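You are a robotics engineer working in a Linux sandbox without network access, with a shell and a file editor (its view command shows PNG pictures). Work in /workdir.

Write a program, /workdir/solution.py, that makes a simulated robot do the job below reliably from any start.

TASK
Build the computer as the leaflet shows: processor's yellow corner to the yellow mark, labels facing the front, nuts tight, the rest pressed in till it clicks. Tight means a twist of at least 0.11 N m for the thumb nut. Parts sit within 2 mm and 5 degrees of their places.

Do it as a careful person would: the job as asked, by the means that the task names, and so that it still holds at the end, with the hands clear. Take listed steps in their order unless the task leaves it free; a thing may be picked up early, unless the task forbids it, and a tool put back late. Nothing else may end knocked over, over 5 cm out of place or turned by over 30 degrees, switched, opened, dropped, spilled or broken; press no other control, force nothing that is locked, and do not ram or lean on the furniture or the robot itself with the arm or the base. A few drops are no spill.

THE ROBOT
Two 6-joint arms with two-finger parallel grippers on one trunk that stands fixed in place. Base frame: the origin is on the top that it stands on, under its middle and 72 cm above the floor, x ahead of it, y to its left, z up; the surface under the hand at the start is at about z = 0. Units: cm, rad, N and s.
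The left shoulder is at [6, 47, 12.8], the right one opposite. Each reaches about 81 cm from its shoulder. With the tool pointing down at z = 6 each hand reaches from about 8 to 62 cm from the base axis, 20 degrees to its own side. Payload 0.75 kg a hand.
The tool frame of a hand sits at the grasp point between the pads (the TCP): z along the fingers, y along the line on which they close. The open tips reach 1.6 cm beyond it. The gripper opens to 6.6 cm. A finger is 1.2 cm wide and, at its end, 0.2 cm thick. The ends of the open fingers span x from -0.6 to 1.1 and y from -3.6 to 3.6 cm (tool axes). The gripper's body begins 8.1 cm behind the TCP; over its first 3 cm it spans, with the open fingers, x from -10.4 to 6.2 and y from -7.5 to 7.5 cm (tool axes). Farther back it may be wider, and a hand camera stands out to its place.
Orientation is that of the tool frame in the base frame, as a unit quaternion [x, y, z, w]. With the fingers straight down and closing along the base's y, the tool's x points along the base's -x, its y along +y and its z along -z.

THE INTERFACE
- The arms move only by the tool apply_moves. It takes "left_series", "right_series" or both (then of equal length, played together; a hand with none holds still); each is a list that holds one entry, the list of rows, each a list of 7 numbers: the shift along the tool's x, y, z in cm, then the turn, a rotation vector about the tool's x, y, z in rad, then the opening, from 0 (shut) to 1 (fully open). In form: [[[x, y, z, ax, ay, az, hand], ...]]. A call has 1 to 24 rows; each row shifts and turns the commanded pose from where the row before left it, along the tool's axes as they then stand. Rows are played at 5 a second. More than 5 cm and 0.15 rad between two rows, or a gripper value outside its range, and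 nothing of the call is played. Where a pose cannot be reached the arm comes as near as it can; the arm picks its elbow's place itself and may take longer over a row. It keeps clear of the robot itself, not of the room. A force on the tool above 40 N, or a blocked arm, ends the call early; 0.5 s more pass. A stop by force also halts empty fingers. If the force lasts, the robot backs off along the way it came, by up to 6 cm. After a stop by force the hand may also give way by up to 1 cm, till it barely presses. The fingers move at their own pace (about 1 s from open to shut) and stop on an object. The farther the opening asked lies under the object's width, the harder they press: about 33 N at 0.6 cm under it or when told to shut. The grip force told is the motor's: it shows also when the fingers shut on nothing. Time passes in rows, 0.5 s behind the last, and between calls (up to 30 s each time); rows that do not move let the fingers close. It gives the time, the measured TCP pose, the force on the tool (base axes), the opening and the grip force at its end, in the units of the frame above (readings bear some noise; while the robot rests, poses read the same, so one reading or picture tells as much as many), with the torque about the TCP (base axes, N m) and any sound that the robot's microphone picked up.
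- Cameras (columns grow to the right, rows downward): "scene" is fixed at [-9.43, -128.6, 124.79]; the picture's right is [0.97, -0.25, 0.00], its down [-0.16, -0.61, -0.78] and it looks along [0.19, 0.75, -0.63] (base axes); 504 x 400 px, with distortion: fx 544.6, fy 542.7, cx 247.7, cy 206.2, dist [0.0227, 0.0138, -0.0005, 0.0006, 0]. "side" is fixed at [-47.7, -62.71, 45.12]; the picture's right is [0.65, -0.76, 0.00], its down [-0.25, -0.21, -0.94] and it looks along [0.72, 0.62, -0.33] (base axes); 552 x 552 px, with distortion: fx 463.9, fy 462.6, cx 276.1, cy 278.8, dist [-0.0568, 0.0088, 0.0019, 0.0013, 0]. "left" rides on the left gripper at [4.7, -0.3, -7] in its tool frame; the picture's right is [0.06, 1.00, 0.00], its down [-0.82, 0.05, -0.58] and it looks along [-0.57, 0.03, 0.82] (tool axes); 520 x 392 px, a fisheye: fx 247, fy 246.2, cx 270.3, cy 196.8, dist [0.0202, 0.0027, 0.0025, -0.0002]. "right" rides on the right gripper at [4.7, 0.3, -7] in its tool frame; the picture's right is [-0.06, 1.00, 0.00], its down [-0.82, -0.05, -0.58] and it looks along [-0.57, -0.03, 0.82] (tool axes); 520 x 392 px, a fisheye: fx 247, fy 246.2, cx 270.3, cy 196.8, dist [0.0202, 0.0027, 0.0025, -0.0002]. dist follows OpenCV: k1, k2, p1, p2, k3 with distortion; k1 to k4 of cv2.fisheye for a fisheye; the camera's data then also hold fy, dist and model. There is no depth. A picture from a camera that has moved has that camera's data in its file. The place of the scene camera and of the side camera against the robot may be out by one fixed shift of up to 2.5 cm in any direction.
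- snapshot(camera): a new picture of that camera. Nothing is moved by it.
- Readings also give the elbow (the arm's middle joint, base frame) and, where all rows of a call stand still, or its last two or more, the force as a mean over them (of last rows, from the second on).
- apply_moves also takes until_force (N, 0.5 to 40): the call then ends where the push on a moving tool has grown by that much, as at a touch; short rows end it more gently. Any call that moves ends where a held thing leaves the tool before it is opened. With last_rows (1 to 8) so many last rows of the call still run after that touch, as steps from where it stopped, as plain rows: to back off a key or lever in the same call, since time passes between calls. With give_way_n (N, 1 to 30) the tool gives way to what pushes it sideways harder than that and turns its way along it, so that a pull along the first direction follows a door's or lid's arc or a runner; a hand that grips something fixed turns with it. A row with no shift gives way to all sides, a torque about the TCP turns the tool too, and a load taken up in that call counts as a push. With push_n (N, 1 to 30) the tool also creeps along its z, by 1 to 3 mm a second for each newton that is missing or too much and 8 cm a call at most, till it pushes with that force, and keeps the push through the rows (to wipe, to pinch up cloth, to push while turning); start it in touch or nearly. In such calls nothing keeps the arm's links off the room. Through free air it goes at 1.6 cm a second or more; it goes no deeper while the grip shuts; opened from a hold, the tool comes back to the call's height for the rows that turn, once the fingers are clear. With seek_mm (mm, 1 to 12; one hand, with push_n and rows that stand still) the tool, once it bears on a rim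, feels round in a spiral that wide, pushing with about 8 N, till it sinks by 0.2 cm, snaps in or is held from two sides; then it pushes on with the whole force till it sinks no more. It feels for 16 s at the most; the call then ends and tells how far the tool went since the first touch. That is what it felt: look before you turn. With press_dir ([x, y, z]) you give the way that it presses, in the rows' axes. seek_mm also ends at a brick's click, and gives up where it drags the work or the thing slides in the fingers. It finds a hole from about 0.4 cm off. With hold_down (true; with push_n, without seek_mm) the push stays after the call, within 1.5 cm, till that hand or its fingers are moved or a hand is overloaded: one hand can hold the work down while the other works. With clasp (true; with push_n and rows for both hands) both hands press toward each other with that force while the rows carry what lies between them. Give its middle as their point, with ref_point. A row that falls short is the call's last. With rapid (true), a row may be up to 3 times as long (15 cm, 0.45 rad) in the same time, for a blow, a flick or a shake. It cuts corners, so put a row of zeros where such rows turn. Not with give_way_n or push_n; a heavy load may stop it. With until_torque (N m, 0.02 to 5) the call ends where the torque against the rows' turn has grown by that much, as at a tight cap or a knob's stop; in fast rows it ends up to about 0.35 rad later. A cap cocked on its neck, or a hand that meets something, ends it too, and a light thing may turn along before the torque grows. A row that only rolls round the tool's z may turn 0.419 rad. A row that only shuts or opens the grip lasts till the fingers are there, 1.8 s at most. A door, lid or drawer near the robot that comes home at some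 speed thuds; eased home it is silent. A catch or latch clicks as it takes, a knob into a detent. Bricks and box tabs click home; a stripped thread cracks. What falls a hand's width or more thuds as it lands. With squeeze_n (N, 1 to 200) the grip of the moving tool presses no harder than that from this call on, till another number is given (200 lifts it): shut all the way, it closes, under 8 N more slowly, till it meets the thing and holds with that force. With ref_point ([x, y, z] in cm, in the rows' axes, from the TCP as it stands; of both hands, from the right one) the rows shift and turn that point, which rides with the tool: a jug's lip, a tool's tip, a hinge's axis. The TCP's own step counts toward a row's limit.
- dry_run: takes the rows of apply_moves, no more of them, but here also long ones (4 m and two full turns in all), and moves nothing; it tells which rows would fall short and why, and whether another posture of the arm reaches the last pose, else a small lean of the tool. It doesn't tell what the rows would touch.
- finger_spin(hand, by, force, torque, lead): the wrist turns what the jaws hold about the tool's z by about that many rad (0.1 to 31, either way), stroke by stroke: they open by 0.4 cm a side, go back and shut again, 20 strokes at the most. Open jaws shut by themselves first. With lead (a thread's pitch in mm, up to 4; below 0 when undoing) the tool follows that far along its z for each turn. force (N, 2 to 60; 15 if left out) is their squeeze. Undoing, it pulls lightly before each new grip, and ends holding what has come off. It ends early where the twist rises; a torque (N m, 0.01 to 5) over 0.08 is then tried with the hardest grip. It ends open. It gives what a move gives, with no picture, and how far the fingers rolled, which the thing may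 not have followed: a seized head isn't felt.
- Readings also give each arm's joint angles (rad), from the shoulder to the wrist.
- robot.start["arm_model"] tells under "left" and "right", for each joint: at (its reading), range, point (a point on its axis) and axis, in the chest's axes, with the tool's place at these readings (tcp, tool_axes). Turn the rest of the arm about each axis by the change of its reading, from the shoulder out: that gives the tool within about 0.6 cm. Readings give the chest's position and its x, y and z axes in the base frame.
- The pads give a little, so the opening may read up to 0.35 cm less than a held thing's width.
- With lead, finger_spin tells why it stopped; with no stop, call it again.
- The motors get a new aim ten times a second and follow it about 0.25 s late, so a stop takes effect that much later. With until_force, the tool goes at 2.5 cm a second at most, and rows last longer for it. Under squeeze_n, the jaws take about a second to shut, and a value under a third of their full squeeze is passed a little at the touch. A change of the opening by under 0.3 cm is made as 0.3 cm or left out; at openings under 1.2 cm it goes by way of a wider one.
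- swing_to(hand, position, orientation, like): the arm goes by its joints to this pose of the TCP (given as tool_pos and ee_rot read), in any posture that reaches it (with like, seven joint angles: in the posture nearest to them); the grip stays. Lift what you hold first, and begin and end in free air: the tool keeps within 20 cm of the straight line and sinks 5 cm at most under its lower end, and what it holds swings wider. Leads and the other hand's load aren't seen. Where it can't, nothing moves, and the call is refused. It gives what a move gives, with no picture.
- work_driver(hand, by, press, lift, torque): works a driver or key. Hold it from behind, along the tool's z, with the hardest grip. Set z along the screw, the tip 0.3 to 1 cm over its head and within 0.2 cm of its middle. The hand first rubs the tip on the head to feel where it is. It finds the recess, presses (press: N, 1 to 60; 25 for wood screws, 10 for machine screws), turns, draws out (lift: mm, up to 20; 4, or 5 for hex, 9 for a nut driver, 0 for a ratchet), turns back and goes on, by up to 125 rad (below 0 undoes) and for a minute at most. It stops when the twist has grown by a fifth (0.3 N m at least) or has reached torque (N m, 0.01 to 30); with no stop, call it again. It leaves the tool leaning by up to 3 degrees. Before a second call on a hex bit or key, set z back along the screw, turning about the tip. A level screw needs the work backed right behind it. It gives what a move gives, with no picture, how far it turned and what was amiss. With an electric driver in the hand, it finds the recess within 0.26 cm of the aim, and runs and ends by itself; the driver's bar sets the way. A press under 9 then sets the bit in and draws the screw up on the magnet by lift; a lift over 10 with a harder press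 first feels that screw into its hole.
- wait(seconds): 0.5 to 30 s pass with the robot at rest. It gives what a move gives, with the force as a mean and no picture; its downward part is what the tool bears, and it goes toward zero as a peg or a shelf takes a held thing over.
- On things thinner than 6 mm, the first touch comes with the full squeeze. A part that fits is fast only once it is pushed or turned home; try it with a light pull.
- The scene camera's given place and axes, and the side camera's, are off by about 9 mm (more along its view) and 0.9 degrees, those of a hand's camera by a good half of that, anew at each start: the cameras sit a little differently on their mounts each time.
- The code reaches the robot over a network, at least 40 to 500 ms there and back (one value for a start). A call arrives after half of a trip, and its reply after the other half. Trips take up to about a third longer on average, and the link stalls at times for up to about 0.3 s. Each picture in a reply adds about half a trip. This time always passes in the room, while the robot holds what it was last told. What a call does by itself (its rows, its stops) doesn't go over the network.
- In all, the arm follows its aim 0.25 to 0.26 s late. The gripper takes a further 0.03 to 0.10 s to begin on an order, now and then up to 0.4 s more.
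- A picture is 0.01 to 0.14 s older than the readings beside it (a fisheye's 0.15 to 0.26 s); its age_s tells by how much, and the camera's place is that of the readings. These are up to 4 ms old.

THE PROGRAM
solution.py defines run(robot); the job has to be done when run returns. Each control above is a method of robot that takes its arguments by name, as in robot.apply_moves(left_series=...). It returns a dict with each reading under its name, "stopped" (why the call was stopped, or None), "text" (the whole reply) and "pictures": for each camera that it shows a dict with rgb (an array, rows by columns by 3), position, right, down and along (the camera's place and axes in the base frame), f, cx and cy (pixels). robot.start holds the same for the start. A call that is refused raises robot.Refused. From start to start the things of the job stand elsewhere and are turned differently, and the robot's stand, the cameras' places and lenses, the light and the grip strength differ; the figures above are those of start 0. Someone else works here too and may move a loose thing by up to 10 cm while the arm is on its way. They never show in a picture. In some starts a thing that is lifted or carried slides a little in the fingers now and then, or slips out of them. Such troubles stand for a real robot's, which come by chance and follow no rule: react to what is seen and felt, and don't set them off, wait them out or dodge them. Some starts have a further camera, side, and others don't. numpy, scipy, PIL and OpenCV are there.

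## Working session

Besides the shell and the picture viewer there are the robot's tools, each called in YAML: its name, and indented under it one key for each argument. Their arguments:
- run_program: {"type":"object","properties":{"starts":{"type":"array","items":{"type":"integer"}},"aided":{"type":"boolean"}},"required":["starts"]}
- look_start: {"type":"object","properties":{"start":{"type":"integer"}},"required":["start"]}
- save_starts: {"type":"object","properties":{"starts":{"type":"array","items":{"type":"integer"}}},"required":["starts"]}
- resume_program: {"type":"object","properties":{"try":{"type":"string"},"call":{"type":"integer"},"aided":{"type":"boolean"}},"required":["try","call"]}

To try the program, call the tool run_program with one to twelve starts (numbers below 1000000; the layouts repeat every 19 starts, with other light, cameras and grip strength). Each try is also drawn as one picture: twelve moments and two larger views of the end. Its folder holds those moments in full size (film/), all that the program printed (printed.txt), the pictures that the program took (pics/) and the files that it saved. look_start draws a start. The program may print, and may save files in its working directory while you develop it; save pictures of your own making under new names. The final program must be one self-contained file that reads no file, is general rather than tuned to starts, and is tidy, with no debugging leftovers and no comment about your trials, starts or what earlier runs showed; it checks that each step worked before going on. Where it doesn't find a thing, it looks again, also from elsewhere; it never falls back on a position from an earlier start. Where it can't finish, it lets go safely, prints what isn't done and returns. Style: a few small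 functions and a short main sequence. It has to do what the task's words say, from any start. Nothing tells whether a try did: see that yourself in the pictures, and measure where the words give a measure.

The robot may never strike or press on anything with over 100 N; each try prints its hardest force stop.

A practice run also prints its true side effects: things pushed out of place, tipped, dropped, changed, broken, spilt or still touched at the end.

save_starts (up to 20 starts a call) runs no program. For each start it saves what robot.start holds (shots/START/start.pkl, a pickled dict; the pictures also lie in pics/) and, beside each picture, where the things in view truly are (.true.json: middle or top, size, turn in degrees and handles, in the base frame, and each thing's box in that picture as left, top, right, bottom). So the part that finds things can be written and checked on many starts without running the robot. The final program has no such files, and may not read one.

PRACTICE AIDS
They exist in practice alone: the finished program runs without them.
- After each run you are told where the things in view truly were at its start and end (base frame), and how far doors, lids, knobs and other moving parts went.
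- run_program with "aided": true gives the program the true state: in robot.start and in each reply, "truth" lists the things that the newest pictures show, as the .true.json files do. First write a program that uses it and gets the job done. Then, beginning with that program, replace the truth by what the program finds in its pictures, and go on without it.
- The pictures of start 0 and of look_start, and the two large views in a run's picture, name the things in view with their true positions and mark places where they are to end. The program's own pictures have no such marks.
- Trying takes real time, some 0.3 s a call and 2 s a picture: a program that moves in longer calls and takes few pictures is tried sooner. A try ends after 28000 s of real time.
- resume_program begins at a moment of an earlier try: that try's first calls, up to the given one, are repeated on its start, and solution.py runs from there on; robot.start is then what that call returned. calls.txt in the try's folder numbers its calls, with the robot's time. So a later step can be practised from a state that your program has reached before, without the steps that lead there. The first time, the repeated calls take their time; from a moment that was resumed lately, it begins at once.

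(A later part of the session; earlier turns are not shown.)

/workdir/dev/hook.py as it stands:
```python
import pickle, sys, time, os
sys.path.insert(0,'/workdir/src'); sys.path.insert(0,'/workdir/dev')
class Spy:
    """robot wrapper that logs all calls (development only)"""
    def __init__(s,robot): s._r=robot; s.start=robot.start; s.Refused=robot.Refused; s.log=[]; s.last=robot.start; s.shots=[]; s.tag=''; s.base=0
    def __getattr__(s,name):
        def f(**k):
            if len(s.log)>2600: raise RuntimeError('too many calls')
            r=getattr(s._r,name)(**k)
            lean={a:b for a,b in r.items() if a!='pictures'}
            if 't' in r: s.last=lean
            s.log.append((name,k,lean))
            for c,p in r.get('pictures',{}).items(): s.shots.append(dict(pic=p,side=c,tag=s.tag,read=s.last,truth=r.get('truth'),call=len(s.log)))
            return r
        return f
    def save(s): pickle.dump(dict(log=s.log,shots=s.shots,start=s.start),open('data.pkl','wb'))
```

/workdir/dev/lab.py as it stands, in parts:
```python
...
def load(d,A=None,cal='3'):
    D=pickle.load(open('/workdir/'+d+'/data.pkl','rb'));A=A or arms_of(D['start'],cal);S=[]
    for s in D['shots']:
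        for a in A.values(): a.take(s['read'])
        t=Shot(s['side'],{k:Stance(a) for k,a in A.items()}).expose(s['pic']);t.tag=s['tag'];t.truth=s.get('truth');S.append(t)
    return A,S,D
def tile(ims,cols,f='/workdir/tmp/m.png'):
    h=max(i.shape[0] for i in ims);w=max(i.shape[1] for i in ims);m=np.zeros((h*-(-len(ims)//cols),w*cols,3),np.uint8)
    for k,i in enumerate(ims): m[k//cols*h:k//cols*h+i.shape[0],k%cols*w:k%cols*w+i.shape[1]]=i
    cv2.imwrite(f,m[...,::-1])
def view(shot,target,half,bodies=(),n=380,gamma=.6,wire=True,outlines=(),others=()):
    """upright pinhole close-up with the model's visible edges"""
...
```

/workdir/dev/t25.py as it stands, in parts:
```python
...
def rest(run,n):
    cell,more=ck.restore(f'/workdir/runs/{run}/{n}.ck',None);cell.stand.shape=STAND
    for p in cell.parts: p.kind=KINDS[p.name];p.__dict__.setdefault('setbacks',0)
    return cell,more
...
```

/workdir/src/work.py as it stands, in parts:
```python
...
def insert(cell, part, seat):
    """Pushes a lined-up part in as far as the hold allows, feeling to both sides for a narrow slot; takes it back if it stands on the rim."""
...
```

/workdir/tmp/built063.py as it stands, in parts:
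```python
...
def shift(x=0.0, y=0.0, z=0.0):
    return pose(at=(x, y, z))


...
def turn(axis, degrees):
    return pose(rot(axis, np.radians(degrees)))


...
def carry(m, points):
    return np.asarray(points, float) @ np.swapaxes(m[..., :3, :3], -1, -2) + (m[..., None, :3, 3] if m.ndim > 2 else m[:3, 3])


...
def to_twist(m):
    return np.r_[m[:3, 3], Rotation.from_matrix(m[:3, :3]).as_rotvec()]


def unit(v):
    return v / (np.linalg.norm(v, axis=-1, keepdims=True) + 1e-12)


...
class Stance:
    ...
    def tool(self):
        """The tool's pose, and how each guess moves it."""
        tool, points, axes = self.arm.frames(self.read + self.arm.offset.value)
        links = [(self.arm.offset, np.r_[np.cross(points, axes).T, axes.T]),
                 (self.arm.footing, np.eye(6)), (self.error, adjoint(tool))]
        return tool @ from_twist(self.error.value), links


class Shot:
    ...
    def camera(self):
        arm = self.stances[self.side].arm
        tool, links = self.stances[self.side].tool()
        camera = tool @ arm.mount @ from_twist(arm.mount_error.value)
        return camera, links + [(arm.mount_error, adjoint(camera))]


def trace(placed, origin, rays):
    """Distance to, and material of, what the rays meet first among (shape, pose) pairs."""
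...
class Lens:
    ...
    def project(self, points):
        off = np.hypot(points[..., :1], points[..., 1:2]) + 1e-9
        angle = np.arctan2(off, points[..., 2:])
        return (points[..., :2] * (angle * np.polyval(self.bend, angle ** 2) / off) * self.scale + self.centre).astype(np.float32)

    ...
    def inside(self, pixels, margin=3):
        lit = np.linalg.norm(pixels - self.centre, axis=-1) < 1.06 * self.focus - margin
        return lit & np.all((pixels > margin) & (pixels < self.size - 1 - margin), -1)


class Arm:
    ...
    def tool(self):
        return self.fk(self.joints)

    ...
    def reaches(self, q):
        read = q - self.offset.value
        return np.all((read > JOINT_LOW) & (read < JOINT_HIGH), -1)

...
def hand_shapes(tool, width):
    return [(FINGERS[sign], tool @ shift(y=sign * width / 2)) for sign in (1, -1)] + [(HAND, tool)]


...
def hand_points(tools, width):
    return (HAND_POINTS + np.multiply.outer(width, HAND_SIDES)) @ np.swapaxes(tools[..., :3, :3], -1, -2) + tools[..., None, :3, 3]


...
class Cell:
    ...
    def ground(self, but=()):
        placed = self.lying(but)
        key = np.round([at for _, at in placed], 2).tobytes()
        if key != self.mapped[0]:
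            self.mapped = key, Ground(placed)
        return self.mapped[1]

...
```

```bash
cd /workdir; grep -n "^STAND" -A6 src/model.py; sed -n 1,88p src/search.py; sed -n 117,140p src/search.py; cat dev/t25.py; cat dev/ck.py; ls runs/066_start106/*.ck; grep -n "def view" -A25 dev/lab.py; grep -n "def recell" -A22 dev/lab.py
```

```text
52:STAND = Shape(*[prism("black", [(6 + 11.2 * np.cos(a), y + 11.2 * np.sin(a)) for a in np.radians(np.arange(22.5, 360, 45))], 0, 0.6) for y in (47, -47)],
53-              *[disc("unknown", 6, y, wide, 0, top) for y in (47, -47) for wide, top in ((17.5, 17), (22, 8))],
54-              *[box("unknown", -15, 0, y - 6, y + 6, 0, 9) for y in (47, -47)],
55-              disc("unknown", 0, 0, 12, 0, 14), box("unknown", -15, 3, -3.5, 3.5, 0, 90))
from world import *


# ---------------------------------------------------------------- finding a shape by its colours

CUBE = pose(Rotation.create_group("O").as_matrix())
RANDOM = np.random.default_rng(1)


class Evidence:
    """How much better each material explains each pixel of a shot than the things already known do."""

    def __init__(self, shot, placed):
        self.shot, self.camera = shot, shot.camera()[0]
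        tones = tone(cv2.resize(shot.rgb, None, fx=0.5, fy=0.5, interpolation=cv2.INTER_AREA))
        pixels = np.stack(np.mgrid[:tones.shape[0], :tones.shape[1]][::-1], -1) * 2 + 0.5
        self.rays = shot.lens.rays(pixels).reshape(-1, 3) @ self.camera[:3, :3].T
        self.misfits = np.stack([misfit(tones, m) for m in INDEX.values()])
        self.misfits = np.minimum(self.misfits, self.misfits[0] + 0.5) * ~shot.glare[::2, ::2]
        self.distance, self.material = np.where(shot.lens.inside(pixels), np.inf, -1), np.zeros(pixels.shape[:2], int)
        self.add(placed)

    def add(self, placed):
        distance, material = (a.reshape(self.distance.shape) for a in trace(placed, self.camera[:3, 3], self.rays))
        self.material = np.where(distance < self.distance, material, self.material)
        self.distance = np.minimum(distance, self.distance)
        known = self.misfits.copy()
        known[[INDEX["unknown"], INDEX["backdrop"]]] = self.misfits.min(0)
        around = [np.roll(self.material, step, (0, 1)) for step in ((0, 0), (1, 1), (-1, 1), (1, -1), (-1, -1))]
        self.gains = np.clip(np.take_along_axis(known, np.array(around), 0).min(0) - self.misfits, -1.7, 3)

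    def at(self, points):
        """Row and column of points (camera frame), and whether nothing known hides them."""
        column, row = np.moveaxis(self.shot.lens.project(points) / 2 + 0.25, -1, 0).astype(int)
        row, column = row.clip(0, self.distance.shape[0] - 1), column.clip(0, self.distance.shape[1] - 1)
        return row, column, np.sqrt(np.einsum("...i,...i", points, points)) < self.distance[row, column] + 0.4


def support(evidence, shape, poses):
    """For each pose, the evidence summed over the surface in view, and that surface (cm2 at the views' ranges)."""
    points, normals, materials = shape.skin
    total = area = np.zeros(len(poses))
    for view, far in evidence:
        m = inv(view.camera) @ poses
        there = carry(m, points).astype(np.float32)
        row, column, seen = view.at(there)
        facing = (inv(m)[:, :3, 3] @ normals.T - (points * normals).sum(1)).clip(0) * seen * far ** 2 * np.einsum("...i,...i", there, there) ** -1.5
        total, area = total + (facing * view.gains[materials, row, column]).sum(1), area + facing.sum(1)
    return total, area


def jiggled(shape, poses, move, twist):
    """Random poses near the given ones; twist is a spread of angles, or one for each base axis."""
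    size = np.exp(RANDOM.uniform(-1.5, 0.5, (2, len(poses), 1)))
    turns = Rotation.from_rotvec(RANDOM.normal(size=(len(poses), 3)) * twist * size[0]).as_matrix()
    middles = carry(poses, shape.middle[None])[:, 0] + RANDOM.normal(size=(len(poses), 3)) * (1, 1, 0.5) * move * size[1]
    return pose(turns @ poses[:, :3, :3], middles) @ shift(*-shape.middle)


def rested(shape, poses, ground):
    """The poses lowered or raised till they rest on the ground: mostly on the table or a mat, else on anything."""
    points = carry(poses, shape.hull_points)
    floor = np.minimum(ground.height(points), np.where(RANDOM.random((len(poses), 1)) < 0.7, 0.6, 9))
    return pose(at=np.outer((floor - points[..., 2]).max(1), Z)) @ poses


def climb(evidence, shape, poses, move, twist, ground=None, rounds=9):
    """Improves the poses by random trials, dropping the weak ones; gives the best."""
    scores = support(evidence, shape, poses)[0]
    for done in np.linspace(0, 1, rounds):
        keep = np.argsort(-scores)[:int(20 - 17 * done)]
        trials = jiggled(shape, np.repeat(poses[keep], 120 // len(keep), 0), move * 0.25 ** done, np.multiply(twist, 0.25 ** done))
        trials = rested(shape, trials, ground) if ground else trials
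        trials = np.concatenate([poses[keep, None], trials.reshape(len(keep), -1, 4, 4)], 1)
        scores = support(evidence, shape, trials.reshape(-1, 4, 4))[0].reshape(len(keep), -1)
        poses, scores = trials[np.arange(len(keep)), scores.argmax(1)], scores.max(1)
    return poses[scores.argmax()]


def seeing(evidence, point, count=4):
    """The nearest views in which a point is in sight, with their ranges."""
    found = []
    for view in evidence:
        there = carry(inv(view.camera), point + np.r_[np.eye(3), -np.eye(3)[:2]])
        found.append((view, np.linalg.norm(there.mean(0)), view.at(there)[2].mean()))
    return [(view, far) for view, far, share in sorted(found, key=lambda f: f[1] / (f[2] + 1e-6))[:count] if share]


def match(evidence, shape, poses, move, twist, ground=None):
    """The best pose that climbing from the given ones finds, and its score for a view."""
    evidence = seeing(evidence, np.median(carry(poses, shape.middle[None])[:, 0], 0))
    best = climb(evidence, shape, poses, move, twist, ground)
    if ground:
        size = shape.high - shape.low
        alike = CUBE[np.abs(np.abs(CUBE[:, :3, :3]) @ size - size).max(1) < 0.35 * size.max()]
        flips = best @ shift(*shape.middle) @ alike @ shift(*-shape.middle)
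        best = climb(evidence, shape, np.concatenate([flips, rested(shape, flips, ground)]), move / 2, np.add(twist, 0.1) / 2)
    return best, support(evidence, shape, best[None])[0][0] / (len(evidence) + 0.7)
from t15 import *
def rest(run,n):
    cell,more=ck.restore(f'/workdir/runs/{run}/{n}.ck',None);cell.stand.shape=STAND
    for p in cell.parts: p.kind=KINDS[p.name];p.__dict__.setdefault('setbacks',0)
    return cell,more
if __name__=='__main__':
  for n in ('trouble11','in14'):
    cell,more=rest('052_start32',n);part=cell.parts[11]
    print(n,part.at.round(2))
    for arm in cell.arms:
        o=Options(cell,arm,part,part.at,4,0);f=np.flatnonzero(np.isfinite(o.cost));print(arm.side,[(i,part.kind.grasps[1][i],o.cost[i].round(1)) for i in f])
        o=Options(cell,arm,part,cell.board.at@part.seat,2.8,.3);print(' place',arm.side,np.sort(o.cost)[:5])
    if n=='trouble11':
        S=more['last'][0];tile([view(s,carry(part.at,part.shape.middle),8,[part,cell.rack,cell.parts[12]],n=480) for s in S],2)
  cell,more=rest('052_start31','end7');print([(a.side,a.read,a.aim,a.bias) for a in cell.arms]);print(cell.parts[7].at,cell.parts[7].holder)
"""checkpoints of the Cell for resumed tries (development only)"""
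from hook import *
import model,world,parts,cell as cellmod,io,numpy as np
def named():
    d={}
    for m in(model,world,cellmod,parts):
        for k,v in vars(m).items():
            if type(v).__name__=='Shape': d[k]=v
    for k,v in parts.KINDS.items(): d['K'+k]=v
    for k,v in world.FINGERS.items(): d['F%d'%k]=v
    return d
def save(cell,name,**more):
    ids={id(v):k for k,v in named().items()};ids[id(cell.robot)]='robot';m=cell.mapped;cell.mapped=None,None;last=cell.__dict__.pop('last',None)
    class P(pickle.Pickler):
        def persistent_id(s,o): return ids.get(id(o))
    P(open(name+'.ck','wb')).dump((cell,more));cell.mapped=m;cell.last=last
    n=getattr(cell.robot,'log',None)
    if n is not None: open('ck.txt','a').write(f'{name} {len(n)+cell.robot.base}\n')
def restore(path,robot):
    d=named();d['robot']=robot
    class U(pickle.Unpickler):
        def persistent_load(s,k): return d[k]
    cell,more=U(open(path,'rb')).load()
    for p,n in zip(cell.parts,sum(parts.leaflet_steps(cell.tray,cell.rack),[])): p.seat,p.home=n.seat,n.home
    return cell,more
runs/066_start106/end0.ck
runs/066_start106/in1.ck
runs/066_start106/in10.ck
runs/066_start106/in11.ck
runs/066_start106/in12.ck
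runs/066_start106/in13.ck
runs/066_start106/in14.ck
runs/066_start106/in2.ck
runs/066_start106/in3.ck
runs/066_start106/in4.ck
runs/066_start106/in5.ck
runs/066_start106/in6.ck
runs/066_start106/in7.ck
runs/066_start106/in8.ck
runs/066_start106/in9.ck
runs/066_start106/let1.ck
runs/066_start106/let10.ck
runs/066_start106/let11.ck
runs/066_start106/let12.ck
runs/066_start106/let13.ck
runs/066_start106/let14.ck
runs/066_start106/let2.ck
runs/066_start106/let3.ck
runs/066_start106/let4.ck
runs/066_start106/let5.ck
runs/066_start106/let6.ck
runs/066_start106/let7.ck
runs/066_start106/let8.ck
runs/066_start106/let9.ck
runs/066_start106/over1.ck
runs/066_start106/over10.ck
runs/066_start106/over11.ck
runs/066_start106/over12.ck
runs/066_start106/over13.ck
runs/066_start106/over14.ck
runs/066_start106/over2.ck
runs/066_start106/over3.ck
runs/066_start106/over4.ck
runs/066_start106/over5.ck
runs/066_start106/over5b.ck
runs/066_start106/over6.ck
runs/066_start106/over7.ck
runs/066_start106/over8.ck
runs/066_start106/over9.ck
runs/066_start106/survey.ck
runs/066_start106/trouble0.ck
runs/066_start106/trouble0b.ck
runs/066_start106/trouble0c.ck
runs/066_start106/trouble0d.ck
runs/066_start106/trouble0e.ck
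runs/066_start106/trouble5.ck
27:def view(shot,target,half,bodies=(),n=380,gamma=.6,wire=True,outlines=(),others=()):
28-    """upright pinhole close-up with the model's visible edges"""
29-    C=shot.camera()[0];target=np.array(target,float);d=target-C[:3,3];r=np.linalg.norm(d);d/=r;u=unit(np.cross(d,Z+[1e-3,0,0]));v=np.cross(d,u)
30-    i,j=np.meshgrid(*[np.linspace(-half,half,n)]*2);P=target+i[...,None]*u+j[...,None]*v
31-    im=cv2.remap(shot.rgb,shot.lens.project(carry(inv(C),P)),None,cv2.INTER_CUBIC);im=np.ascontiguousarray((255*(np.clip(im,0,255)/255.)**gamma).astype(np.uint8))
32-    def dots(W,col,rad=0):
33-        q=W-C[:3,3];ok=q@d>.1;q=q[ok];xy=(np.c_[q@u,q@v]*r/(q@d)[:,None]+half)/(2*half)*(n-1)
34-        for x,y in np.round(xy).astype(int):
35-            if 0<=x<n and 0<=y<n: cv2.circle(im,(int(x),int(y)),rad,col,-1)
36-    if wire:
37-        placed=[(b.shape,b.place(shot)[0]) for b in [*bodies,*others] if getattr(b,'base',0) is not None]
38-        for b in bodies:
39-            if getattr(b,'base',0) is None: continue
40-            W=[]
41-            for s in b.shape.solids:
42-                for (p,q),nn in s.edges:
43-                    if nn[0]@nn[1]<.9: W.append(np.linspace(p,q,int(np.linalg.norm(p-q)/(half*2/n*5))+2))
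44-            W=carry(b.place(shot)[0],np.concatenate(W));q=W-C[:3,3];far=np.linalg.norm(q,axis=1)
45-            dots(W[trace(placed,C[:3,3],q/far[:,None])[0]>far-.03],(255,0,255))
46-    for o in outlines:
47-        if o.shot is shot:
48-            f=o.measure(3);p,a=o.in_camera();ok=np.isfinite(f)
49-            dots(carry(C,p[~ok]),(255,0,0),1);dots(carry(C,(p+a*f[:,None]*np.linalg.norm(p,axis=1)[:,None]/shot.lens.focus)[ok]),(0,255,255),1)
50-    cv2.putText(im,f"az{np.degrees(np.arctan2(-d[1],-d[0])):.0f} el{np.degrees(np.arcsin(-d[2])):.0f} r{r:.0f}",(2,12),0,.45,(255,255,0),1);return im
51-def best(S,target,n,elmax=90,dmax=30,bodies=()):
52-    c=[]
83:def recell(run):
84-    """a Cell calibrated on the logged board shots of a run; and all its shots"""
85-    import survey
86-    D=pickle.load(open('/workdir/'+run+'/data.pkl','rb'))
87-    class R: start=D['start']
88-    cell=survey.Cell(R);A={a.side:a for a in cell.arms};_,S,_=load(run,A);used=[]
89-    for side in('right','left'):
90-        n=0
91-        for s in S:
92-            if s.side!=side or s.tag!='board': continue
93-            at=cell.board.at if n>1 else survey.sight_board(cell,s)
94-            if at is not None and cell.board.base is None: cell.board.put(shift(*at[:2,3])@turn(2,heading(at)),5,5,.03,.001,.001,.2);survey.furnish(cell,cell.board.at)
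95-            if at is not None and survey.align(cell,s,at): n+=1;used.append(s);survey.calibrate(cell,used,[cell.board],(4,));survey.furnish(cell,cell.board.at)
96-    return cell,S,used,D
97-def raw(shot,bodies=(),gamma=.7):
98-    im=np.ascontiguousarray((255*(np.clip(shot.rgb,0,255)/255.)**gamma).astype(np.uint8));C=shot.camera()[0]
99-    placed=staged(shot,bodies)
100-    for b in bodies:
101-        if b.base is None or b.name in('stand','haze'): continue
102-        W=carry(b.place(shot)[0],b.shape.frame_points(.35));q=W-C[:3,3];far=np.linalg.norm(q,axis=1);W=W[trace(placed,C[:3,3],q/far[:,None])[0]>far-.05]
103-        px=shot.lens.project(carry(inv(C),W));px=px[shot.lens.inside(px)].round().astype(int);im[px[:,1],px[:,0]]=(255,0,255)
104-    return np.ascontiguousarray(im[::-1,::-1])
```

```bash
cd /workdir; cat dev/t15.py | head -20; sed -n 1,26p dev/lab.py; sed -n 51,62p dev/lab.py; cat > dev/t51.py <<'E'
from t25 import *
run='066_start106'
cell,more=rest(run,'trouble0d')
A={a.side:a for a in cell.arms};_,S,_=load('runs/'+run,A)
T=np.array([16.9,-42,.6])
c=[s for s in S if s.side=='right' and s.call<785]
def ok(s):
    C=s.camera()[0];p=carry(inv(C),T[None]);return s.lens.inside(s.lens.project(p))[0] and trace(hand_shapes(s.stances['right'].tool()[0],6.6),C[:3,3],unit(T-C[:3,3])[None])[0][0]>np.linalg.norm(p)
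c=[s for s in c if ok(s)];print(len(c),[s.call for s in c])
tile([view(s,T,9,[cell.stand],n=300) for s in c[:20]],5)
E
cd dev; python t51.py
```

```text
from lab import *
from work import *
import ck
np.set_printoptions(linewidth=250,suppress=True,precision=2)
def shots_of(cell,D,a,b):
    out=[]
    for s in D['shots']:
        if a<s['call']<=b:
            for x in cell.arms: x.take(s['read'])
            out.append(Shot(s['side'],{x.side:Stance(x) for x in cell.arms}).expose(s['pic']))
    return out
def calls(run): return {l.split()[0]:int(l.split()[1]) for l in open(f'/workdir/runs/{run}/ck.txt')}
if __name__=='__main__':
  flip=shift(z=1.21)@DOWN
  for run in('042_start5','044_start20','044_start21','046_start22','046_start23','042_start6'):
    cell,_=ck.restore(f'/workdir/runs/{run}/survey.ck',None);D=pickle.load(open(f'/workdir/runs/{run}/data.pkl','rb'));a=calls(run)['survey'];part=cell.parts[0]
    S=shots_of(cell,D,a,a+(10 if run!='042_start6' else 70))
    if run=='042_start6':
        c2,_=ck.restore(f'/workdir/runs/{run}/trouble0b.ck',None);part.put(c2.parts[0].at,.3,.05)
    refine(cell,S[:6],part);print(run,part.at[:3,2])
"""offline tools: load logged shots as Shot objects, overlays, geometry refinement"""
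import sys;sys.path.insert(0,'/workdir/dev')
from hook import *
from space import *
import os
CAL3=dict(left=([-0.82,-0.05,-0.13,2.7,0.42,0.],[0.24,-0.07,0.28,*np.radians([0.24,0.34,-0.16])]),right=([-1.17,0.14,-0.39,1.08,2.39,-0.71],[0.2,-0.07,-0.18,*np.radians([-0.28,0.94,-1.14])]))
def arms_of(start,cal=None):
    class F: pass
    F.start=start;A={s:Arm(F,s) for s in('left','right')}
    if cal=='3':
        if os.path.exists('/workdir/dev/cal3.pkl'):
            c=pickle.load(open('/workdir/dev/cal3.pkl','rb'))
            for s,a in A.items(): a.offset.value,a.mount,a.mount_error.value,a.footing.value=(list(c[s])+[np.zeros(6)])[:4]
        else:
            for s,a in A.items(): a.offset.value=np.radians(CAL3[s][0])*a.signs;a.mount_error.value=np.array(CAL3[s][1])
    return A
def load(d,A=None,cal='3'):
    D=pickle.load(open('/workdir/'+d+'/data.pkl','rb'));A=A or arms_of(D['start'],cal);S=[]
    for s in D['shots']:
        for a in A.values(): a.take(s['read'])
        t=Shot(s['side'],{k:Stance(a) for k,a in A.items()}).expose(s['pic']);t.tag=s['tag'];t.truth=s.get('truth');S.append(t)
    return A,S,D
def tile(ims,cols,f='/workdir/tmp/m.png'):
    h=max(i.shape[0] for i in ims);w=max(i.shape[1] for i in ims);m=np.zeros((h*-(-len(ims)//cols),w*cols,3),np.uint8)
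    for k,i in enumerate(ims): m[k//cols*h:k//cols*h+i.shape[0],k%cols*w:k%cols*w+i.shape[1]]=i
    cv2.imwrite(f,m[...,::-1])
def best(S,target,n,elmax=90,dmax=30,bodies=()):
    c=[]
    for s in S:
        C=s.camera()[0];d=np.array(target)-C[:3,3];r=np.linalg.norm(d)
        if r<dmax and s.lens.inside(s.lens.project(carry(inv(C),target)),35) and np.degrees(np.arcsin(-d[2]/r))<elmax and trace(staged(s,bodies),C[:3,3],d[None]/r)[0][0]>r-1: c.append((s,d/r,r))
    if not c: return []
    V=np.array([x[1] for x in c]);w=1/np.array([x[2] for x in c])**2;sel=[int(np.argmax(w))]
    while len(sel)<min(n,len(c)): sel.append(int(np.argmax(np.min(np.linalg.norm(V[:,None]-V[sel],axis=-1),1)*w)))
    return [c[i][0] for i in sel]
def refine(body,outlines,reach,sig=.15):
    """one step on the bounding boxes of the body's solids; returns (lo,hi,sd) per solid"""
    sol=body.shape.solids;n=len(sol);H=np.tile(np.eye(6)/sig**2,(n,1,1));B=np.zeros((n,6));cnt=np.zeros(n)Traceback (most recent call last):
  File "/workdir/dev/t51.py", line 6, in <module>
    c=[s for s in S if s.side=='right' and s.call<785]
                                           ^^^^^^
AttributeError: 'Shot' object has no attribute 'call'
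```

```bash
cd /workdir/dev; sed -i "s/^c=\[s for s in S if s.side=='right' and s.call<785\]/for s,d in zip(S,_['shots']): s.call=d['call']\nc=[s for s in S if s.side=='right' and s.call<785]/" t51.py; python t51.py
```

```text
66 [8, 19, 22, 25, 29, 35, 110, 113, 126, 133, 137, 140, 168, 232, 235, 246, 253, 256, 259, 287, 290, 293, 300, 303, 335, 345, 349, 352, 380, 383, 389, 392, 395, 428, 431, 437, 440, 447, 477, 480, 483, 497, 524, 527, 541, 544, 571, 577, 583, 589, 615, 622, 626, 636, 663, 666, 682, 711, 717, 721, 758, 764, 770, 774, 780, 784]
```

View /workdir/tmp/m.png

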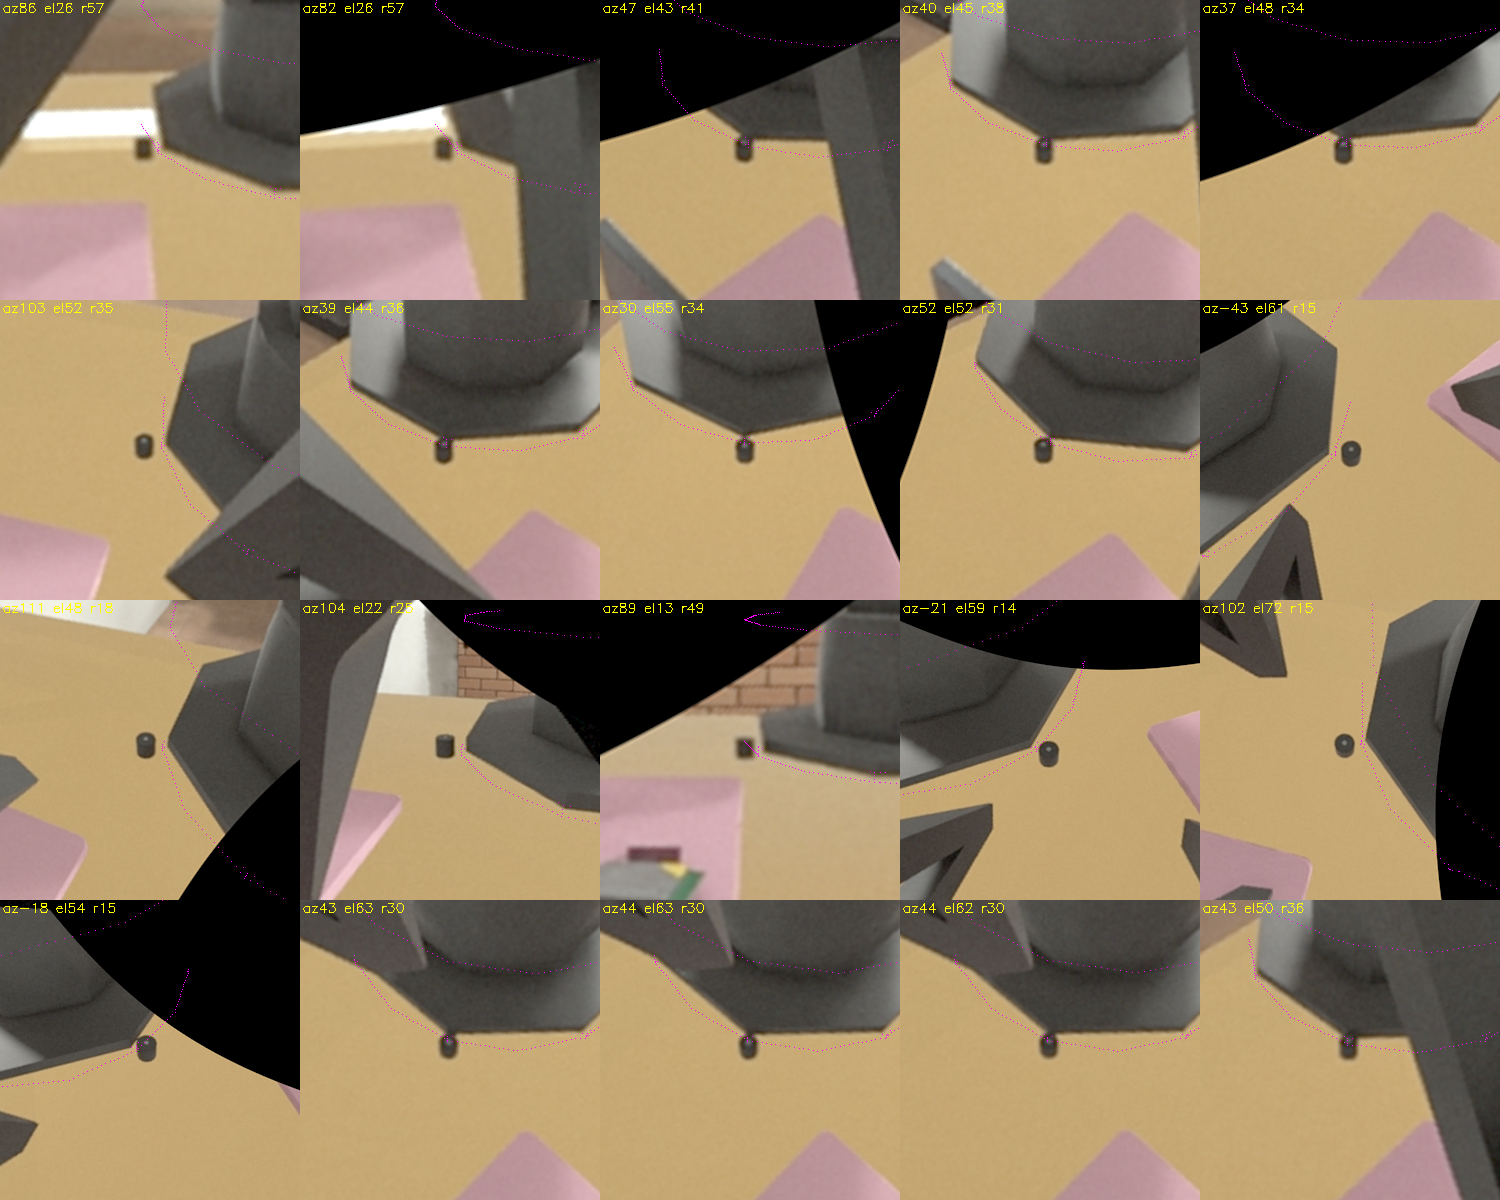

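```bash
cd /workdir; grep -H "out of reach" runs/*/log.txt | cut -c1-420 | head; grep -n "STAND" -A4 tmp/built048.py | head -8; grep -n "def staged" -B1 -A12 src/world.py; grep -n "def limbs" -A16 src/*.py; grep -n "def trace" -A28 src/*.py; grep -n "HAZE\|haze" src/*.py | cut -c1-170
```

```text
runs/054_start57/log.txt:    ## ["right hand out of reach, approached as far as the arm can: row 7 (row 7: the arm would meet the robot's body; short by 0.0 cm and 0.122 rad)"] [ 14.07 -34.59   6.42] [ 1.   -0.02  2.36  0.01  1.46 -2.09]
runs/054_start57/log.txt:    ## ["right hand out of reach, approached as far as the arm can: row 23 (row 23: the arm would meet the robot's body; short by 0.8 cm and 0.0 rad)"] [ 18.59 -41.65   7.25] [ 0.09  0.05  2.35  0.22  1.57 -0.14]
runs/054_start57/log.txt:    ## ["right hand out of reach, approached as far as the arm can: row 8 (row 8: the arm would meet the robot's body; short by 0.3 cm and 0.087 rad)"] [ 15.17 -35.92   6.81] [ 0.97 -0.03  2.36 -0.06  1.48  0.71]
411:STAND = Shape(*[prism("black", [(6 + 11.2 * np.cos(a), y + 11.2 * np.sin(a)) for a in np.radians(np.arange(22.5, 360, 45))], 0, 0.6) for y in (47, -47)],
412-              *[disc("unknown", 6, y, 16, 0, 17) for y in (47, -47)],
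413-              *[box("unknown", -15, 0, y - 6, y + 6, 0, 9) for y in (47, -47)],
414-              disc("unknown", 0, 0, 12, 0, 14), box("unknown", -15, 3, -3.5, 3.5, 0, 90))
415-
--
987:            Body(name, shape) for name, shape in dict(stand=STAND, desk=DESK, leaflet=LEAFLET, board=BOARD, tray=TRAY, rack=RACK, haze=HAZE).items()]
988-        self.stand.put(np.eye(4), 1)
65-
66:def staged(shot, bodies):
67-    """All that is known to be in the room at the time of a shot."""
68-    placed = [(body.shape, body.place(shot)[0]) for body in bodies if body.base is not None]
69-    for stance in shot.stances.values():
70-        placed += limbs(stance.arm, stance.read + stance.arm.offset.value, stance.width, stance.tool()[0])
71-    return placed
72-
73-
74-def stance_errors(shots):
75-    return [stance.error for shot in shots for stance in shot.stances.values()]
76-
77-
78-def fit(shots, bodies, measured, guesses, reaches=(8, 5, 3, 2), spacing=lambda body: 3):
src/world.py:25:def limbs(arm, q, width, tool):
src/world.py-26-    """Shapes and poses of an arm's fingers, hand and links."""
src/world.py-27-    _, points, axes = arm.frames(q)
src/world.py-28-    out = hand_shapes(tool, width)
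src/world.py-29-    for i in (1, 2):
src/world.py-30-        along = unit(points[i + 1] - points[i])
src/world.py-31-        out.append((LINK, pose(np.c_[along, axes[i], np.cross(along, axes[i])], points[i])))
src/world.py-32-    return out
src/world.py-33-
src/world.py-34-
src/world.py-35-class Finger:
src/world.py-36-    def __init__(self, side, sign):
src/world.py-37-        self.side, self.sign, self.shape = side, sign, FINGERS[sign]
src/world.py-38-
src/world.py-39-    def place(self, shot):
src/world.py-40-        stance = shot.stances[self.side]
src/world.py-41-        tool, links = stance.tool()
src/vision.py:67:def trace(placed, origin, rays):
src/vision.py-68-    """Distance to, and material of, what the rays meet first among (shape, pose) pairs."""
src/vision.py-69-    distance, material = np.full(len(rays), np.inf), np.full(len(rays), INDEX["backdrop"])
src/vision.py-70-    for shape, at in placed:
src/vision.py-71-        far, solid = shape.cast((origin - at[:3, 3]) @ at[:3, :3], rays @ at[:3, :3])
src/vision.py-72-        nearer = far < distance
src/vision.py-73-        distance[nearer], material[nearer] = far[nearer], shape.materials[solid[nearer]]
src/vision.py-74-    return distance, material
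src/vision.py-75-
src/vision.py-76-
src/vision.py-77-# ---------------------------------------------------------------- fitting shapes to their outlines in pictures
src/vision.py-78-
src/vision.py-79-class Outline:
src/vision.py-80-    """The points of a body's edges that a shot should show as a change of material."""
src/vision.py-81-
src/vision.py-82-    def __init__(self, shot, body, placed, spacing):
src/vision.py-83-        self.shot, self.body = shot, body
src/vision.py-84-        shape, camera, at = body.shape, shot.camera()[0], body.place(shot)[0]
src/vision.py-85-        marks, eye = shape.marks, (camera[:3, 3] - at[:3, 3]) @ at[:3, :3]
src/vision.py-86-        sight = marks[:, :3] - eye
src/vision.py-87-        pixel = np.linalg.norm(sight, axis=1) / shot.lens.focus
src/vision.py-88-        keep = (sight * marks[:, 6:9]).sum(1) * (sight * marks[:, 9:12]).sum(1) < 0
src/vision.py-89-        keep &= marks[:, 13] * spacing * pixel < np.linalg.norm(np.cross(unit(sight), marks[:, 3:6]), axis=1)
src/vision.py-90-        marks = marks[keep]
src/vision.py-91-        self.marks = marks[shot.lens.inside(shot.lens.project(carry(inv(camera) @ at, marks[:, :3])))]
src/vision.py-92-        points, across = self.in_camera()
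src/vision.py-93-        far = np.linalg.norm(points, axis=1)
src/vision.py-94-        rays = unit(unit(points) + np.array([-1.6, -0.05, 1.6])[:, None, None] * across / shot.lens.focus)
src/vision.py-95-        distance, material = (a.reshape(3, -1) for a in trace(placed, camera[:3, 3], rays.reshape(-1, 3) @ camera[:3, :3].T))
src/cell.py:10:        self.stand, self.desk, self.leaflet, self.board, self.tray, self.rack, self.haze = self.bodies = [
src/cell.py:11:            Body(name, shape) for name, shape in dict(stand=STAND, desk=DESK, leaflet=LEAFLET, board=BOARD, tray=TRAY, rack=RACK, haze=HAZE).items()]
src/cell.py:156:HAZE = Shape(box("unknown", -5, 75, -60, 60, 0, 13), Solid("unknown", [(x, y, z) for x, z in ((42, 0), (58, 28), (75, 28), (75, 0)) for y in (-32, 42)]))
src/finder.py:35:    holders, points = (cell.tray, cell.rack), seeds(evidence, TRAY, cell.ground([cell.haze]), 3)
src/finder.py:61:    ground, size = cell.ground([cell.haze, part]), np.linalg.norm(part.shape.high - part.shape.low)
src/finder.py:83:    cell.haze.put(np.eye(4), 1)
src/finder.py:96:            cell.haze.base = None
src/survey.py:15:    return [body for body in cell.bodies if body.base is not None and body is not cell.haze and body not in but]
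src/survey.py:72:    placed = cell.lying([cell.haze]) + cell.figure(cell.other(arm))
```

```bash
cd /workdir; cat dev/hook.py; cat > solution.py <<'E'
import sys; sys.path.insert(0,'/workdir/dev')
from hook import *
from work import *
def run(robot):
    cell=Cell(robot);arm=cell.arms[1];R=np.random.default_rng(int(robot.start['right_tool_pos'][0]*1000));out=[];t=time.time()
    while len(out)<900 and time.time()-t<200:
        a,r,z=R.uniform(-.6,1.7),R.uniform(9,20),R.choice([R.uniform(1.5,3.5),R.uniform(3,14)])
        T=shift(6+r*np.cos(a),-47+r*np.sin(a),z)@turn(2,R.uniform(0,360))@turn(1,R.choice([0,R.uniform(0,20),R.uniform(0,50)]))@turn(2,R.uniform(0,360))@DOWN
        q=arm.ik(T)
        if not arm.reaches(q): continue
        w=float(R.choice([.4,1.]))
        rows=[[float(v) for v in to_twist(m)]+[w] for m in (lambda P:inv(P[:-1])@P[1:])(arm.fk(np.r_[np.linspace(arm.read,arm.ik(shift(z=14)@T,.999),8),[arm.ik(shift(z=7)@T,.999)],[q]]))]
        try: text=robot.dry_run(right_series=[rows])['text']
        except robot.Refused as e: text='REFUSED '+str(e)
        if len(out)<4: print(text[:400])
        out.append((T,w,q,text))
    pickle.dump(out,open('probe.pkl','wb'));print(len(out),sum('body' in o[3] for o in out))
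E
```

```text
import pickle, sys, time, os
sys.path.insert(0,'/workdir/src'); sys.path.insert(0,'/workdir/dev')
class Spy:
    """robot wrapper that logs all calls (development only)"""
    def __init__(s,robot): s._r=robot; s.start=robot.start; s.Refused=robot.Refused; s.log=[]; s.last=robot.start; s.shots=[]; s.tag=''; s.base=0
    def __getattr__(s,name):
        def f(**k):
            if len(s.log)>2600: raise RuntimeError('too many calls')
            r=getattr(s._r,name)(**k)
            lean={a:b for a,b in r.items() if a!='pictures'}
            if 't' in r: s.last=lean
            s.log.append((name,k,lean))
            for c,p in r.get('pictures',{}).items(): s.shots.append(dict(pic=p,side=c,tag=s.tag,read=s.last,truth=r.get('truth'),call=len(s.log)))
            return r
        return f
    def save(s): pickle.dump(dict(log=s.log,shots=s.shots,start=s.start),open('data.pkl','wb'))
```

run_program:
  starts: [11]
  aided: true

```text
start 11: the program ran to its end; ended at 61 s after 900 calls; force stops 0; side effects: none; picture: runs/067_start11/film.png
truly, at the start (base frame, cm): processor middle [21.2, -18.5, 1.5], turned -11.0 degrees; heat sink middle [43.5, -27.0, 1.8], turned -63.0 degrees; thumb nut middle [27.3, -15.7, 1.5], turned -37.0 degrees; thumb nut middle [27.2, -20.2, 2.6], turned -91.0 degrees; thumb nut middle [27.1, -23.7, 2.6], turned -91.0 degrees; thumb nut middle [27.0, -27.2, 2.6], turned -91.0 degrees; cooling fan middle [10.3, 5.2, 0.8], turned -104.0 degrees; memory stick middle [31.7, 32.9, 2.3], turned -27.0 degrees; memory stick middle [29.7, 28.9, 2.3], turned -27.0 degrees; graphics card middle [36.2, 42.0, 4.1], turned -117.0 degrees; network card middle [30.8, 39.9, 2.9], turned -94.0 degrees;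 disk drive middle [30.9, -31.3, 5.6], turned -91.0 degrees; disk drive middle [35.5, -31.4, 5.6], turned -91.0 degrees; coin cell middle [21.0, -23.3, 1.5], turned -91.0 degrees; beeper middle [17.3, -42.0, 0.6], turned -127.0 degrees; parts holder middle [28.5, -25.2, 1.3], turned -91.0 degrees
truly, at the end (base frame, cm): processor middle [21.2, -18.5, 1.5], turned -11.0 degrees; heat sink middle [43.5, -27.0, 1.8], turned -63.0 degrees; thumb nut middle [27.3, -15.7, 1.5], turned -37.0 degrees; thumb nut middle [27.2, -20.2, 2.6], turned -91.0 degrees; thumb nut middle [27.1, -23.7, 2.6], turned -91.0 degrees; thumb nut middle [27.0, -27.2, 2.6], turned -91.0 degrees; cooling fan middle [10.3, 5.2, 0.8], turned -104.0 degrees; memory stick middle [31.7, 32.9, 2.3], turned -27.0 degrees; memory stick middle [29.7, 28.9, 2.3], turned -27.0 degrees; graphics card middle [36.2, 42.0, 4.1], turned -117.0 degrees; network card middle [30.8, 39.9, 2.9], turned -94.0 degrees; disk drive middle [30.9, -31.3, 5.6], turned -91.0 degrees; disk drive middle [35.5, -31.4, 5.6], turned -91.0 degrees; coin cell middle [21.0, -23.3, 1.5], turned -91.0 degrees; beeper middle [17.3, -42.0, 0.6], turned -127.0 degrees; parts holder middle [28.5, -25.2, 1.3], turned -91.0 degrees
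right hand would fall short: row 9 (row 9: the arm would meet the robot's body; short by 6.7 cm and 0.0 rad; no clear posture reaches the last pose from here)
right hand would fall short: row 9 (row 9: the arm would meet the robot's body; short by 5.7 cm and 0.0 rad; no clear posture reaches the last pose from here)
right hand would fall short: row 8, 9 (row 8: the arm would meet the robot's body; short by 0.6 cm and 0.0 rad; no clear posture reaches the last pose from here)
right hand would fall short: row 9 (row 9: the arm would meet the robot's body; short by 3.5 cm and 0.0 rad; no clear posture reaches the last pose from here; it does with the tool turned by [-0.227, -0.07, -0.105] rad about the base axes)
900 429
```

```bash
cd /workdir; cp tmp/built063.py solution.py; cd dev; cat > t52.py <<'E'
from t25 import *
out=pickle.load(open('/workdir/runs/067_start11/probe.pkl','rb'))
class F: start=pickle.load(open('/workdir/shots/11/start.pkl','rb'))
cell=Cell(F);arm=cell.arms[1]
import collections
print(collections.Counter(re.sub(r'[-\d.]+','',o[3])[:110] for o in out).most_common(8))
T=np.array([o[0] for o in out]);W=np.array([o[1] for o in out])*6.6;Q=np.array([o[2] for o in out])
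bad=np.array(['body' in o[3] for o in out]);last=np.array([bool(re.search(r'short: row 9 ',o[3])) for o in out])
room=cell.room(arm,Q,cell.ground(),W,[])
for lo,hi in zip((-9,-.5,-.3,0,.15,.3,.6,1,1.5),(-.5,-.3,0,.15,.3,.6,1,1.5,9)):
    m=(room>=lo)&(room<hi);print(lo,hi,m.sum(),bad[m].sum())
P=hand_points(T,W)-(6,-47,0);r=np.hypot(P[...,0],P[...,1]);z=P[...,2]
# smallest radius that free poses attain in each height band
print('band  min r of free poses (3 lowest)')
for lo in np.arange(-1,26,1.5):
    m=(z>=lo)&(z<lo+1.5);rr=np.where(m,r,99).min(1);print(lo,np.sort(rr[~bad])[:4])
import matplotlib;matplotlib.use('Agg')
E
python t52.py 2>&1 | head -60; python -c "import matplotlib" ; grep -n "^HAND\b\|^HAND =\|^FINGERS\|^LINK\|def hand_shapes" -A5 ../src/*.py | cut -c1-200
```

```text
[('every row is in reach', 463), ("right hand would fall short: row  (row : the arm would meet the robot's body; short by  cm and  rad; no clear ", 297), ("right hand would fall short: row ,  (row : the arm would meet the robot's body; short by  cm and  rad; no clea", 130), ('right hand would fall short: row ,  (row : joint  at its end ( is at the shoulder); short by  cm and  rad; no ', 3), ('right hand would fall short: row ,  (row : joint  at its end ( is at the shoulder); short by  cm and  rad; ano', 2), ("right hand would fall short: row  (row : the arm would meet the robot's body; short by  cm and  rad; another p", 2), ('right hand would fall short: row  (row : joint  at its end ( is at the shoulder); short by  cm and  rad; anoth', 1), ('right hand would fall short: row , , ,  (row : joint  at its end ( is at the shoulder); short by  cm and  rad;', 1)]
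-9 -0.5 355 164
-0.5 -0.3 15 0
-0.3 0 44 7
0 0.15 15 0
0.15 0.3 9 1
0.3 0.6 40 1
0.6 1 32 0
1 1.5 31 0
1.5 9 98 0
band  min r of free poses (3 lowest)
-1.0 [12.63 13.04 13.62 13.63]
0.5 [12.03 12.12 12.33 12.53]
2.0 [ 7.35 10.81 11.85 11.93]
3.5 [ 6.48 10.74 11.68 11.82]
5.0 [ 5.77 10.7  10.8  11.1 ]
6.5 [4.81 8.39 9.42 9.77]
8.0 [5.33 6.77 6.93 7.51]
9.5 [5.16 5.93 6.   6.07]
11.0 [3.63 4.09 4.68 5.15]
12.5 [2.52 4.17 4.53 5.23]
14.0 [1.35 2.72 2.91 3.07]
15.5 [2.78 2.84 3.52 3.58]
17.0 [0.8  1.04 1.74 1.76]
18.5 [1.56 2.03 2.56 2.83]
20.0 [0.8  0.82 1.39 1.61]
21.5 [0.68 0.96 1.08 2.03]
23.0 [0.38 0.63 0.8  1.38]
24.5 [1.52 1.81 2.03 2.14]
Traceback (most recent call last):
  File "/workdir/dev/t52.py", line 17, in <module>
    import matplotlib;matplotlib.use('Agg')
    ^^^^^^^^^^^^^^^^^
ModuleNotFoundError: No module named 'matplotlib'
../src/world.py:15:FINGERS = {sign: finger(sign) for sign in (1, -1)}
../src/world.py:16:HAND = Shape(box("unknown", -2.5, 2.5, -7.5, 7.5, -12.5, -7.6), box("unknown", -10.5, -2.5, -2.4, 2.4, -14, -8.1),
../src/world.py-17-             box("unknown", 3.5, 6.3, -1.3, 1.3, -10.5, -7.05), box("unknown", -3.5, 3.5, -3.5, 3.5, -23, -13))
../src/world.py:18:LINK = Shape(box("unknown", -3, 33, -3.3, 3.3, -3.3, 3.3))
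../src/world.py-19-
../src/world.py-20-
../src/world.py:21:def hand_shapes(tool, width):
../src/world.py-22-    return [(FINGERS[sign], tool @ shift(y=sign * width / 2)) for sign in (1, -1)] + [(HAND, tool)]
../src/world.py-23-
../src/world.py-24-
../src/world.py-25-def limbs(arm, q, width, tool):
../src/world.py-26-    """Shapes and poses of an arm's fingers, hand and links."""Traceback (most recent call last):
  File "<string>", line 1, in <module>
    import matplotlib
ModuleNotFoundError: No module named 'matplotlib'
```

```bash
cd /workdir/dev; sed -i '/matplotlib/d' t52.py; cat >> t52.py <<'E'
print('----')
from scipy.optimize import differential_evolution as de
ok=np.array(['joint' not in o[3] for o in out])
def score(p,show=False):
    R,H,rad,x,zt,ysc,z0=p
    side=np.stack([np.full_like(W,x),W/2*ysc,np.full_like(W,zt)],1)
    pts=[np.einsum('nij,nj->ni',T[:,:3,:3],side*(1,s,1)+(0,0,dz))+T[:,:3,3]-(6,-47,0) for s in(1,-1) for dz in(0,-2,-4)]
    d=np.min([np.hypot((np.hypot(q[:,0],q[:,1])-R).clip(0),(q[:,2]-H).clip(0)) for q in pts],0)-rad
    if show: return d
    return np.mean(1/(1+np.exp(np.clip(np.where(bad,-d,d)*4,-30,30)))[ok])
r=de(score,[(0,13),(-5,12),(0.1,13),(-1,1),(-3,2),(0,1.3),(0,1)],seed=0,maxiter=80,tol=1e-4);print(r.x,r.fun)
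d=score(r.x,True);print(((d<0)!=bad)[ok].sum(),np.sort(d[bad&ok])[-15:],np.sort(d[~bad&ok])[:15])
az=np.degrees(np.arctan2(T[:,1,3]+47,T[:,0,3]-6))
for i in np.flatnonzero(((d<0)!=bad)&ok)[:40]: print(bad[i],d[i].round(2),az[i].round(),np.hypot(T[i,1,3]+47,T[i,0,3]-6).round(1),T[i,2,3].round(1),W[i].round(1),T[i,:3,2],Q[i][[2,5]])
E
python t52.py 2>&1 | sed -n '/----/,$p'
```

```text
----
[ 5.27  4.39  9.84 -0.32 -3.    0.93  0.83] 0.08645749616567877
70 [0.84 0.87 0.89 0.92 0.96 0.97 1.01 1.02 1.11 1.22 1.35 1.46 1.62 1.69 1.95] [-1.68 -1.63 -1.29 -1.19 -1.08 -1.04 -0.89 -0.74 -0.68 -0.61 -0.57 -0.56 -0.56 -0.55 -0.54]
True 0.49 88.0 17.3 3.0 2.6 [ 0.33  0.3  -0.9 ] [ 2.84 -2.56]
True 0.89 -31.0 17.2 6.6 2.6 [ 0.05 -0.55 -0.83] [ 2.75 -0.54]
False -0.55 -10.0 17.5 2.6 6.6 [-0. -0. -1.] [2.66 1.54]
True 1.62 17.0 19.6 2.2 2.6 [ 0.38  0.18 -0.91] [ 2.89 -1.18]
False -0.56 31.0 16.1 2.2 6.6 [-0.54  0.38 -0.75] [2.49 0.33]
False -0.57 77.0 17.2 3.0 6.6 [ 0. -0. -1.] [2.66 2.03]
True 0.32 -27.0 17.8 3.4 6.6 [ 0.  0. -1.] [ 2.64 -1.12]
False -0.74 44.0 13.7 2.7 2.6 [-0.07 -0.25 -0.97] [ 2.65 -0.17]
True 0.8 -28.0 16.8 2.7 2.6 [ 0.05  0.17 -0.98] [ 2.66 -2.71]
True 0.84 -27.0 15.2 7.3 2.6 [-0. -0. -1.] [2.63 1.2 ]
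True 1.02 42.0 16.5 2.4 2.6 [ 0.  0. -1.] [2.7  0.65]
True 0.31 26.0 14.1 8.0 2.6 [ 0. -0. -1.] [2.64 1.44]
False -0.19 79.0 15.0 3.2 2.6 [-0.03 -0.3  -0.95] [2.56 2.01]
True 1.46 -29.0 17.6 2.1 2.6 [-0. -0. -1.] [2.67 1.2 ]
True 0.05 -10.0 16.2 2.9 2.6 [ 0.11 -0.15 -0.98] [ 2.77 -0.6 ]
False -0.54 28.0 14.4 3.4 2.6 [ 0.  0. -1.] [2.74 0.33]
False -1.63 67.0 14.7 2.6 6.6 [-0.1  -0.39 -0.92] [ 2.52 -1.32]
False -1.19 31.0 15.3 1.7 6.6 [-0.02 -0.19 -0.98] [2.67 2.83]
False -1.29 44.0 13.9 2.0 6.6 [ 0.  0. -1.] [ 2.78 -0.26]
False -1.08 93.0 13.6 3.0 2.6 [ 0.  0. -1.] [2.77 0.08]
False -0.68 95.0 14.9 7.5 6.6 [-0.63 -0.23 -0.74] [ 2.51 -2.95]
False -0.0 -27.0 16.5 1.5 6.6 [-0.32  0.22 -0.92] [ 2.48 -1.34]
True 0.02 31.0 15.2 8.5 2.6 [ 0.    0.63 -0.78] [2.74 0.52]
True 0.34 17.0 17.4 1.8 2.6 [ 0.12  0.27 -0.95] [2.79 1.26]
True 1.22 96.0 16.2 7.4 2.6 [ 0.26  0.11 -0.96] [ 2.64 -1.13]
False -0.5 -34.0 13.0 7.6 6.6 [ 0.15  0.14 -0.98] [2.69 2.45]
True 1.35 -26.0 13.4 11.5 2.6 [ 0.   -0.64 -0.77] [2.67 0.45]
False -0.06 67.0 11.3 9.3 2.6 [ 0.14  0.15 -0.98] [2.74 0.22]
False -0.51 38.0 16.0 3.2 6.6 [-0.02  0.09 -1.  ] [2.72 2.49]
True 0.24 61.0 16.6 1.9 2.6 [-0.02  0.04 -1.  ] [2.72 1.39]
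True 0.92 35.0 16.6 5.0 2.6 [-0.01 -0.   -1.  ] [2.64 2.11]
True 0.87 84.0 16.5 5.4 2.6 [ 0.12  0.1  -0.99] [ 2.7 -0.8]
True 0.25 81.0 15.7 2.0 6.6 [ 0.18  0.16 -0.97] [2.84 0.32]
True 0.42 36.0 16.6 3.3 2.6 [ 0. -0. -1.] [2.68 1.63]
True 0.82 -21.0 17.4 3.3 6.6 [-0.05 -0.26 -0.97] [2.68 1.19]
True 0.72 26.0 12.8 9.3 2.6 [ 0. -0. -1.] [2.63 0.76]
False -0.2 -18.0 17.4 5.2 6.6 [ 0.04 -0.02 -1.  ] [ 2.65 -1.85]
True 0.56 27.0 15.1 3.9 2.6 [-0.27 -0.14 -0.95] [ 2.54 -0.85]
False -0.61 7.0 16.5 3.4 6.6 [-0.17  0.59 -0.79] [ 2.56 -2.11]
True 0.96 -13.0 17.7 2.5 2.6 [-0.01 -0.76 -0.65] [ 2.63 -0.6 ]
```

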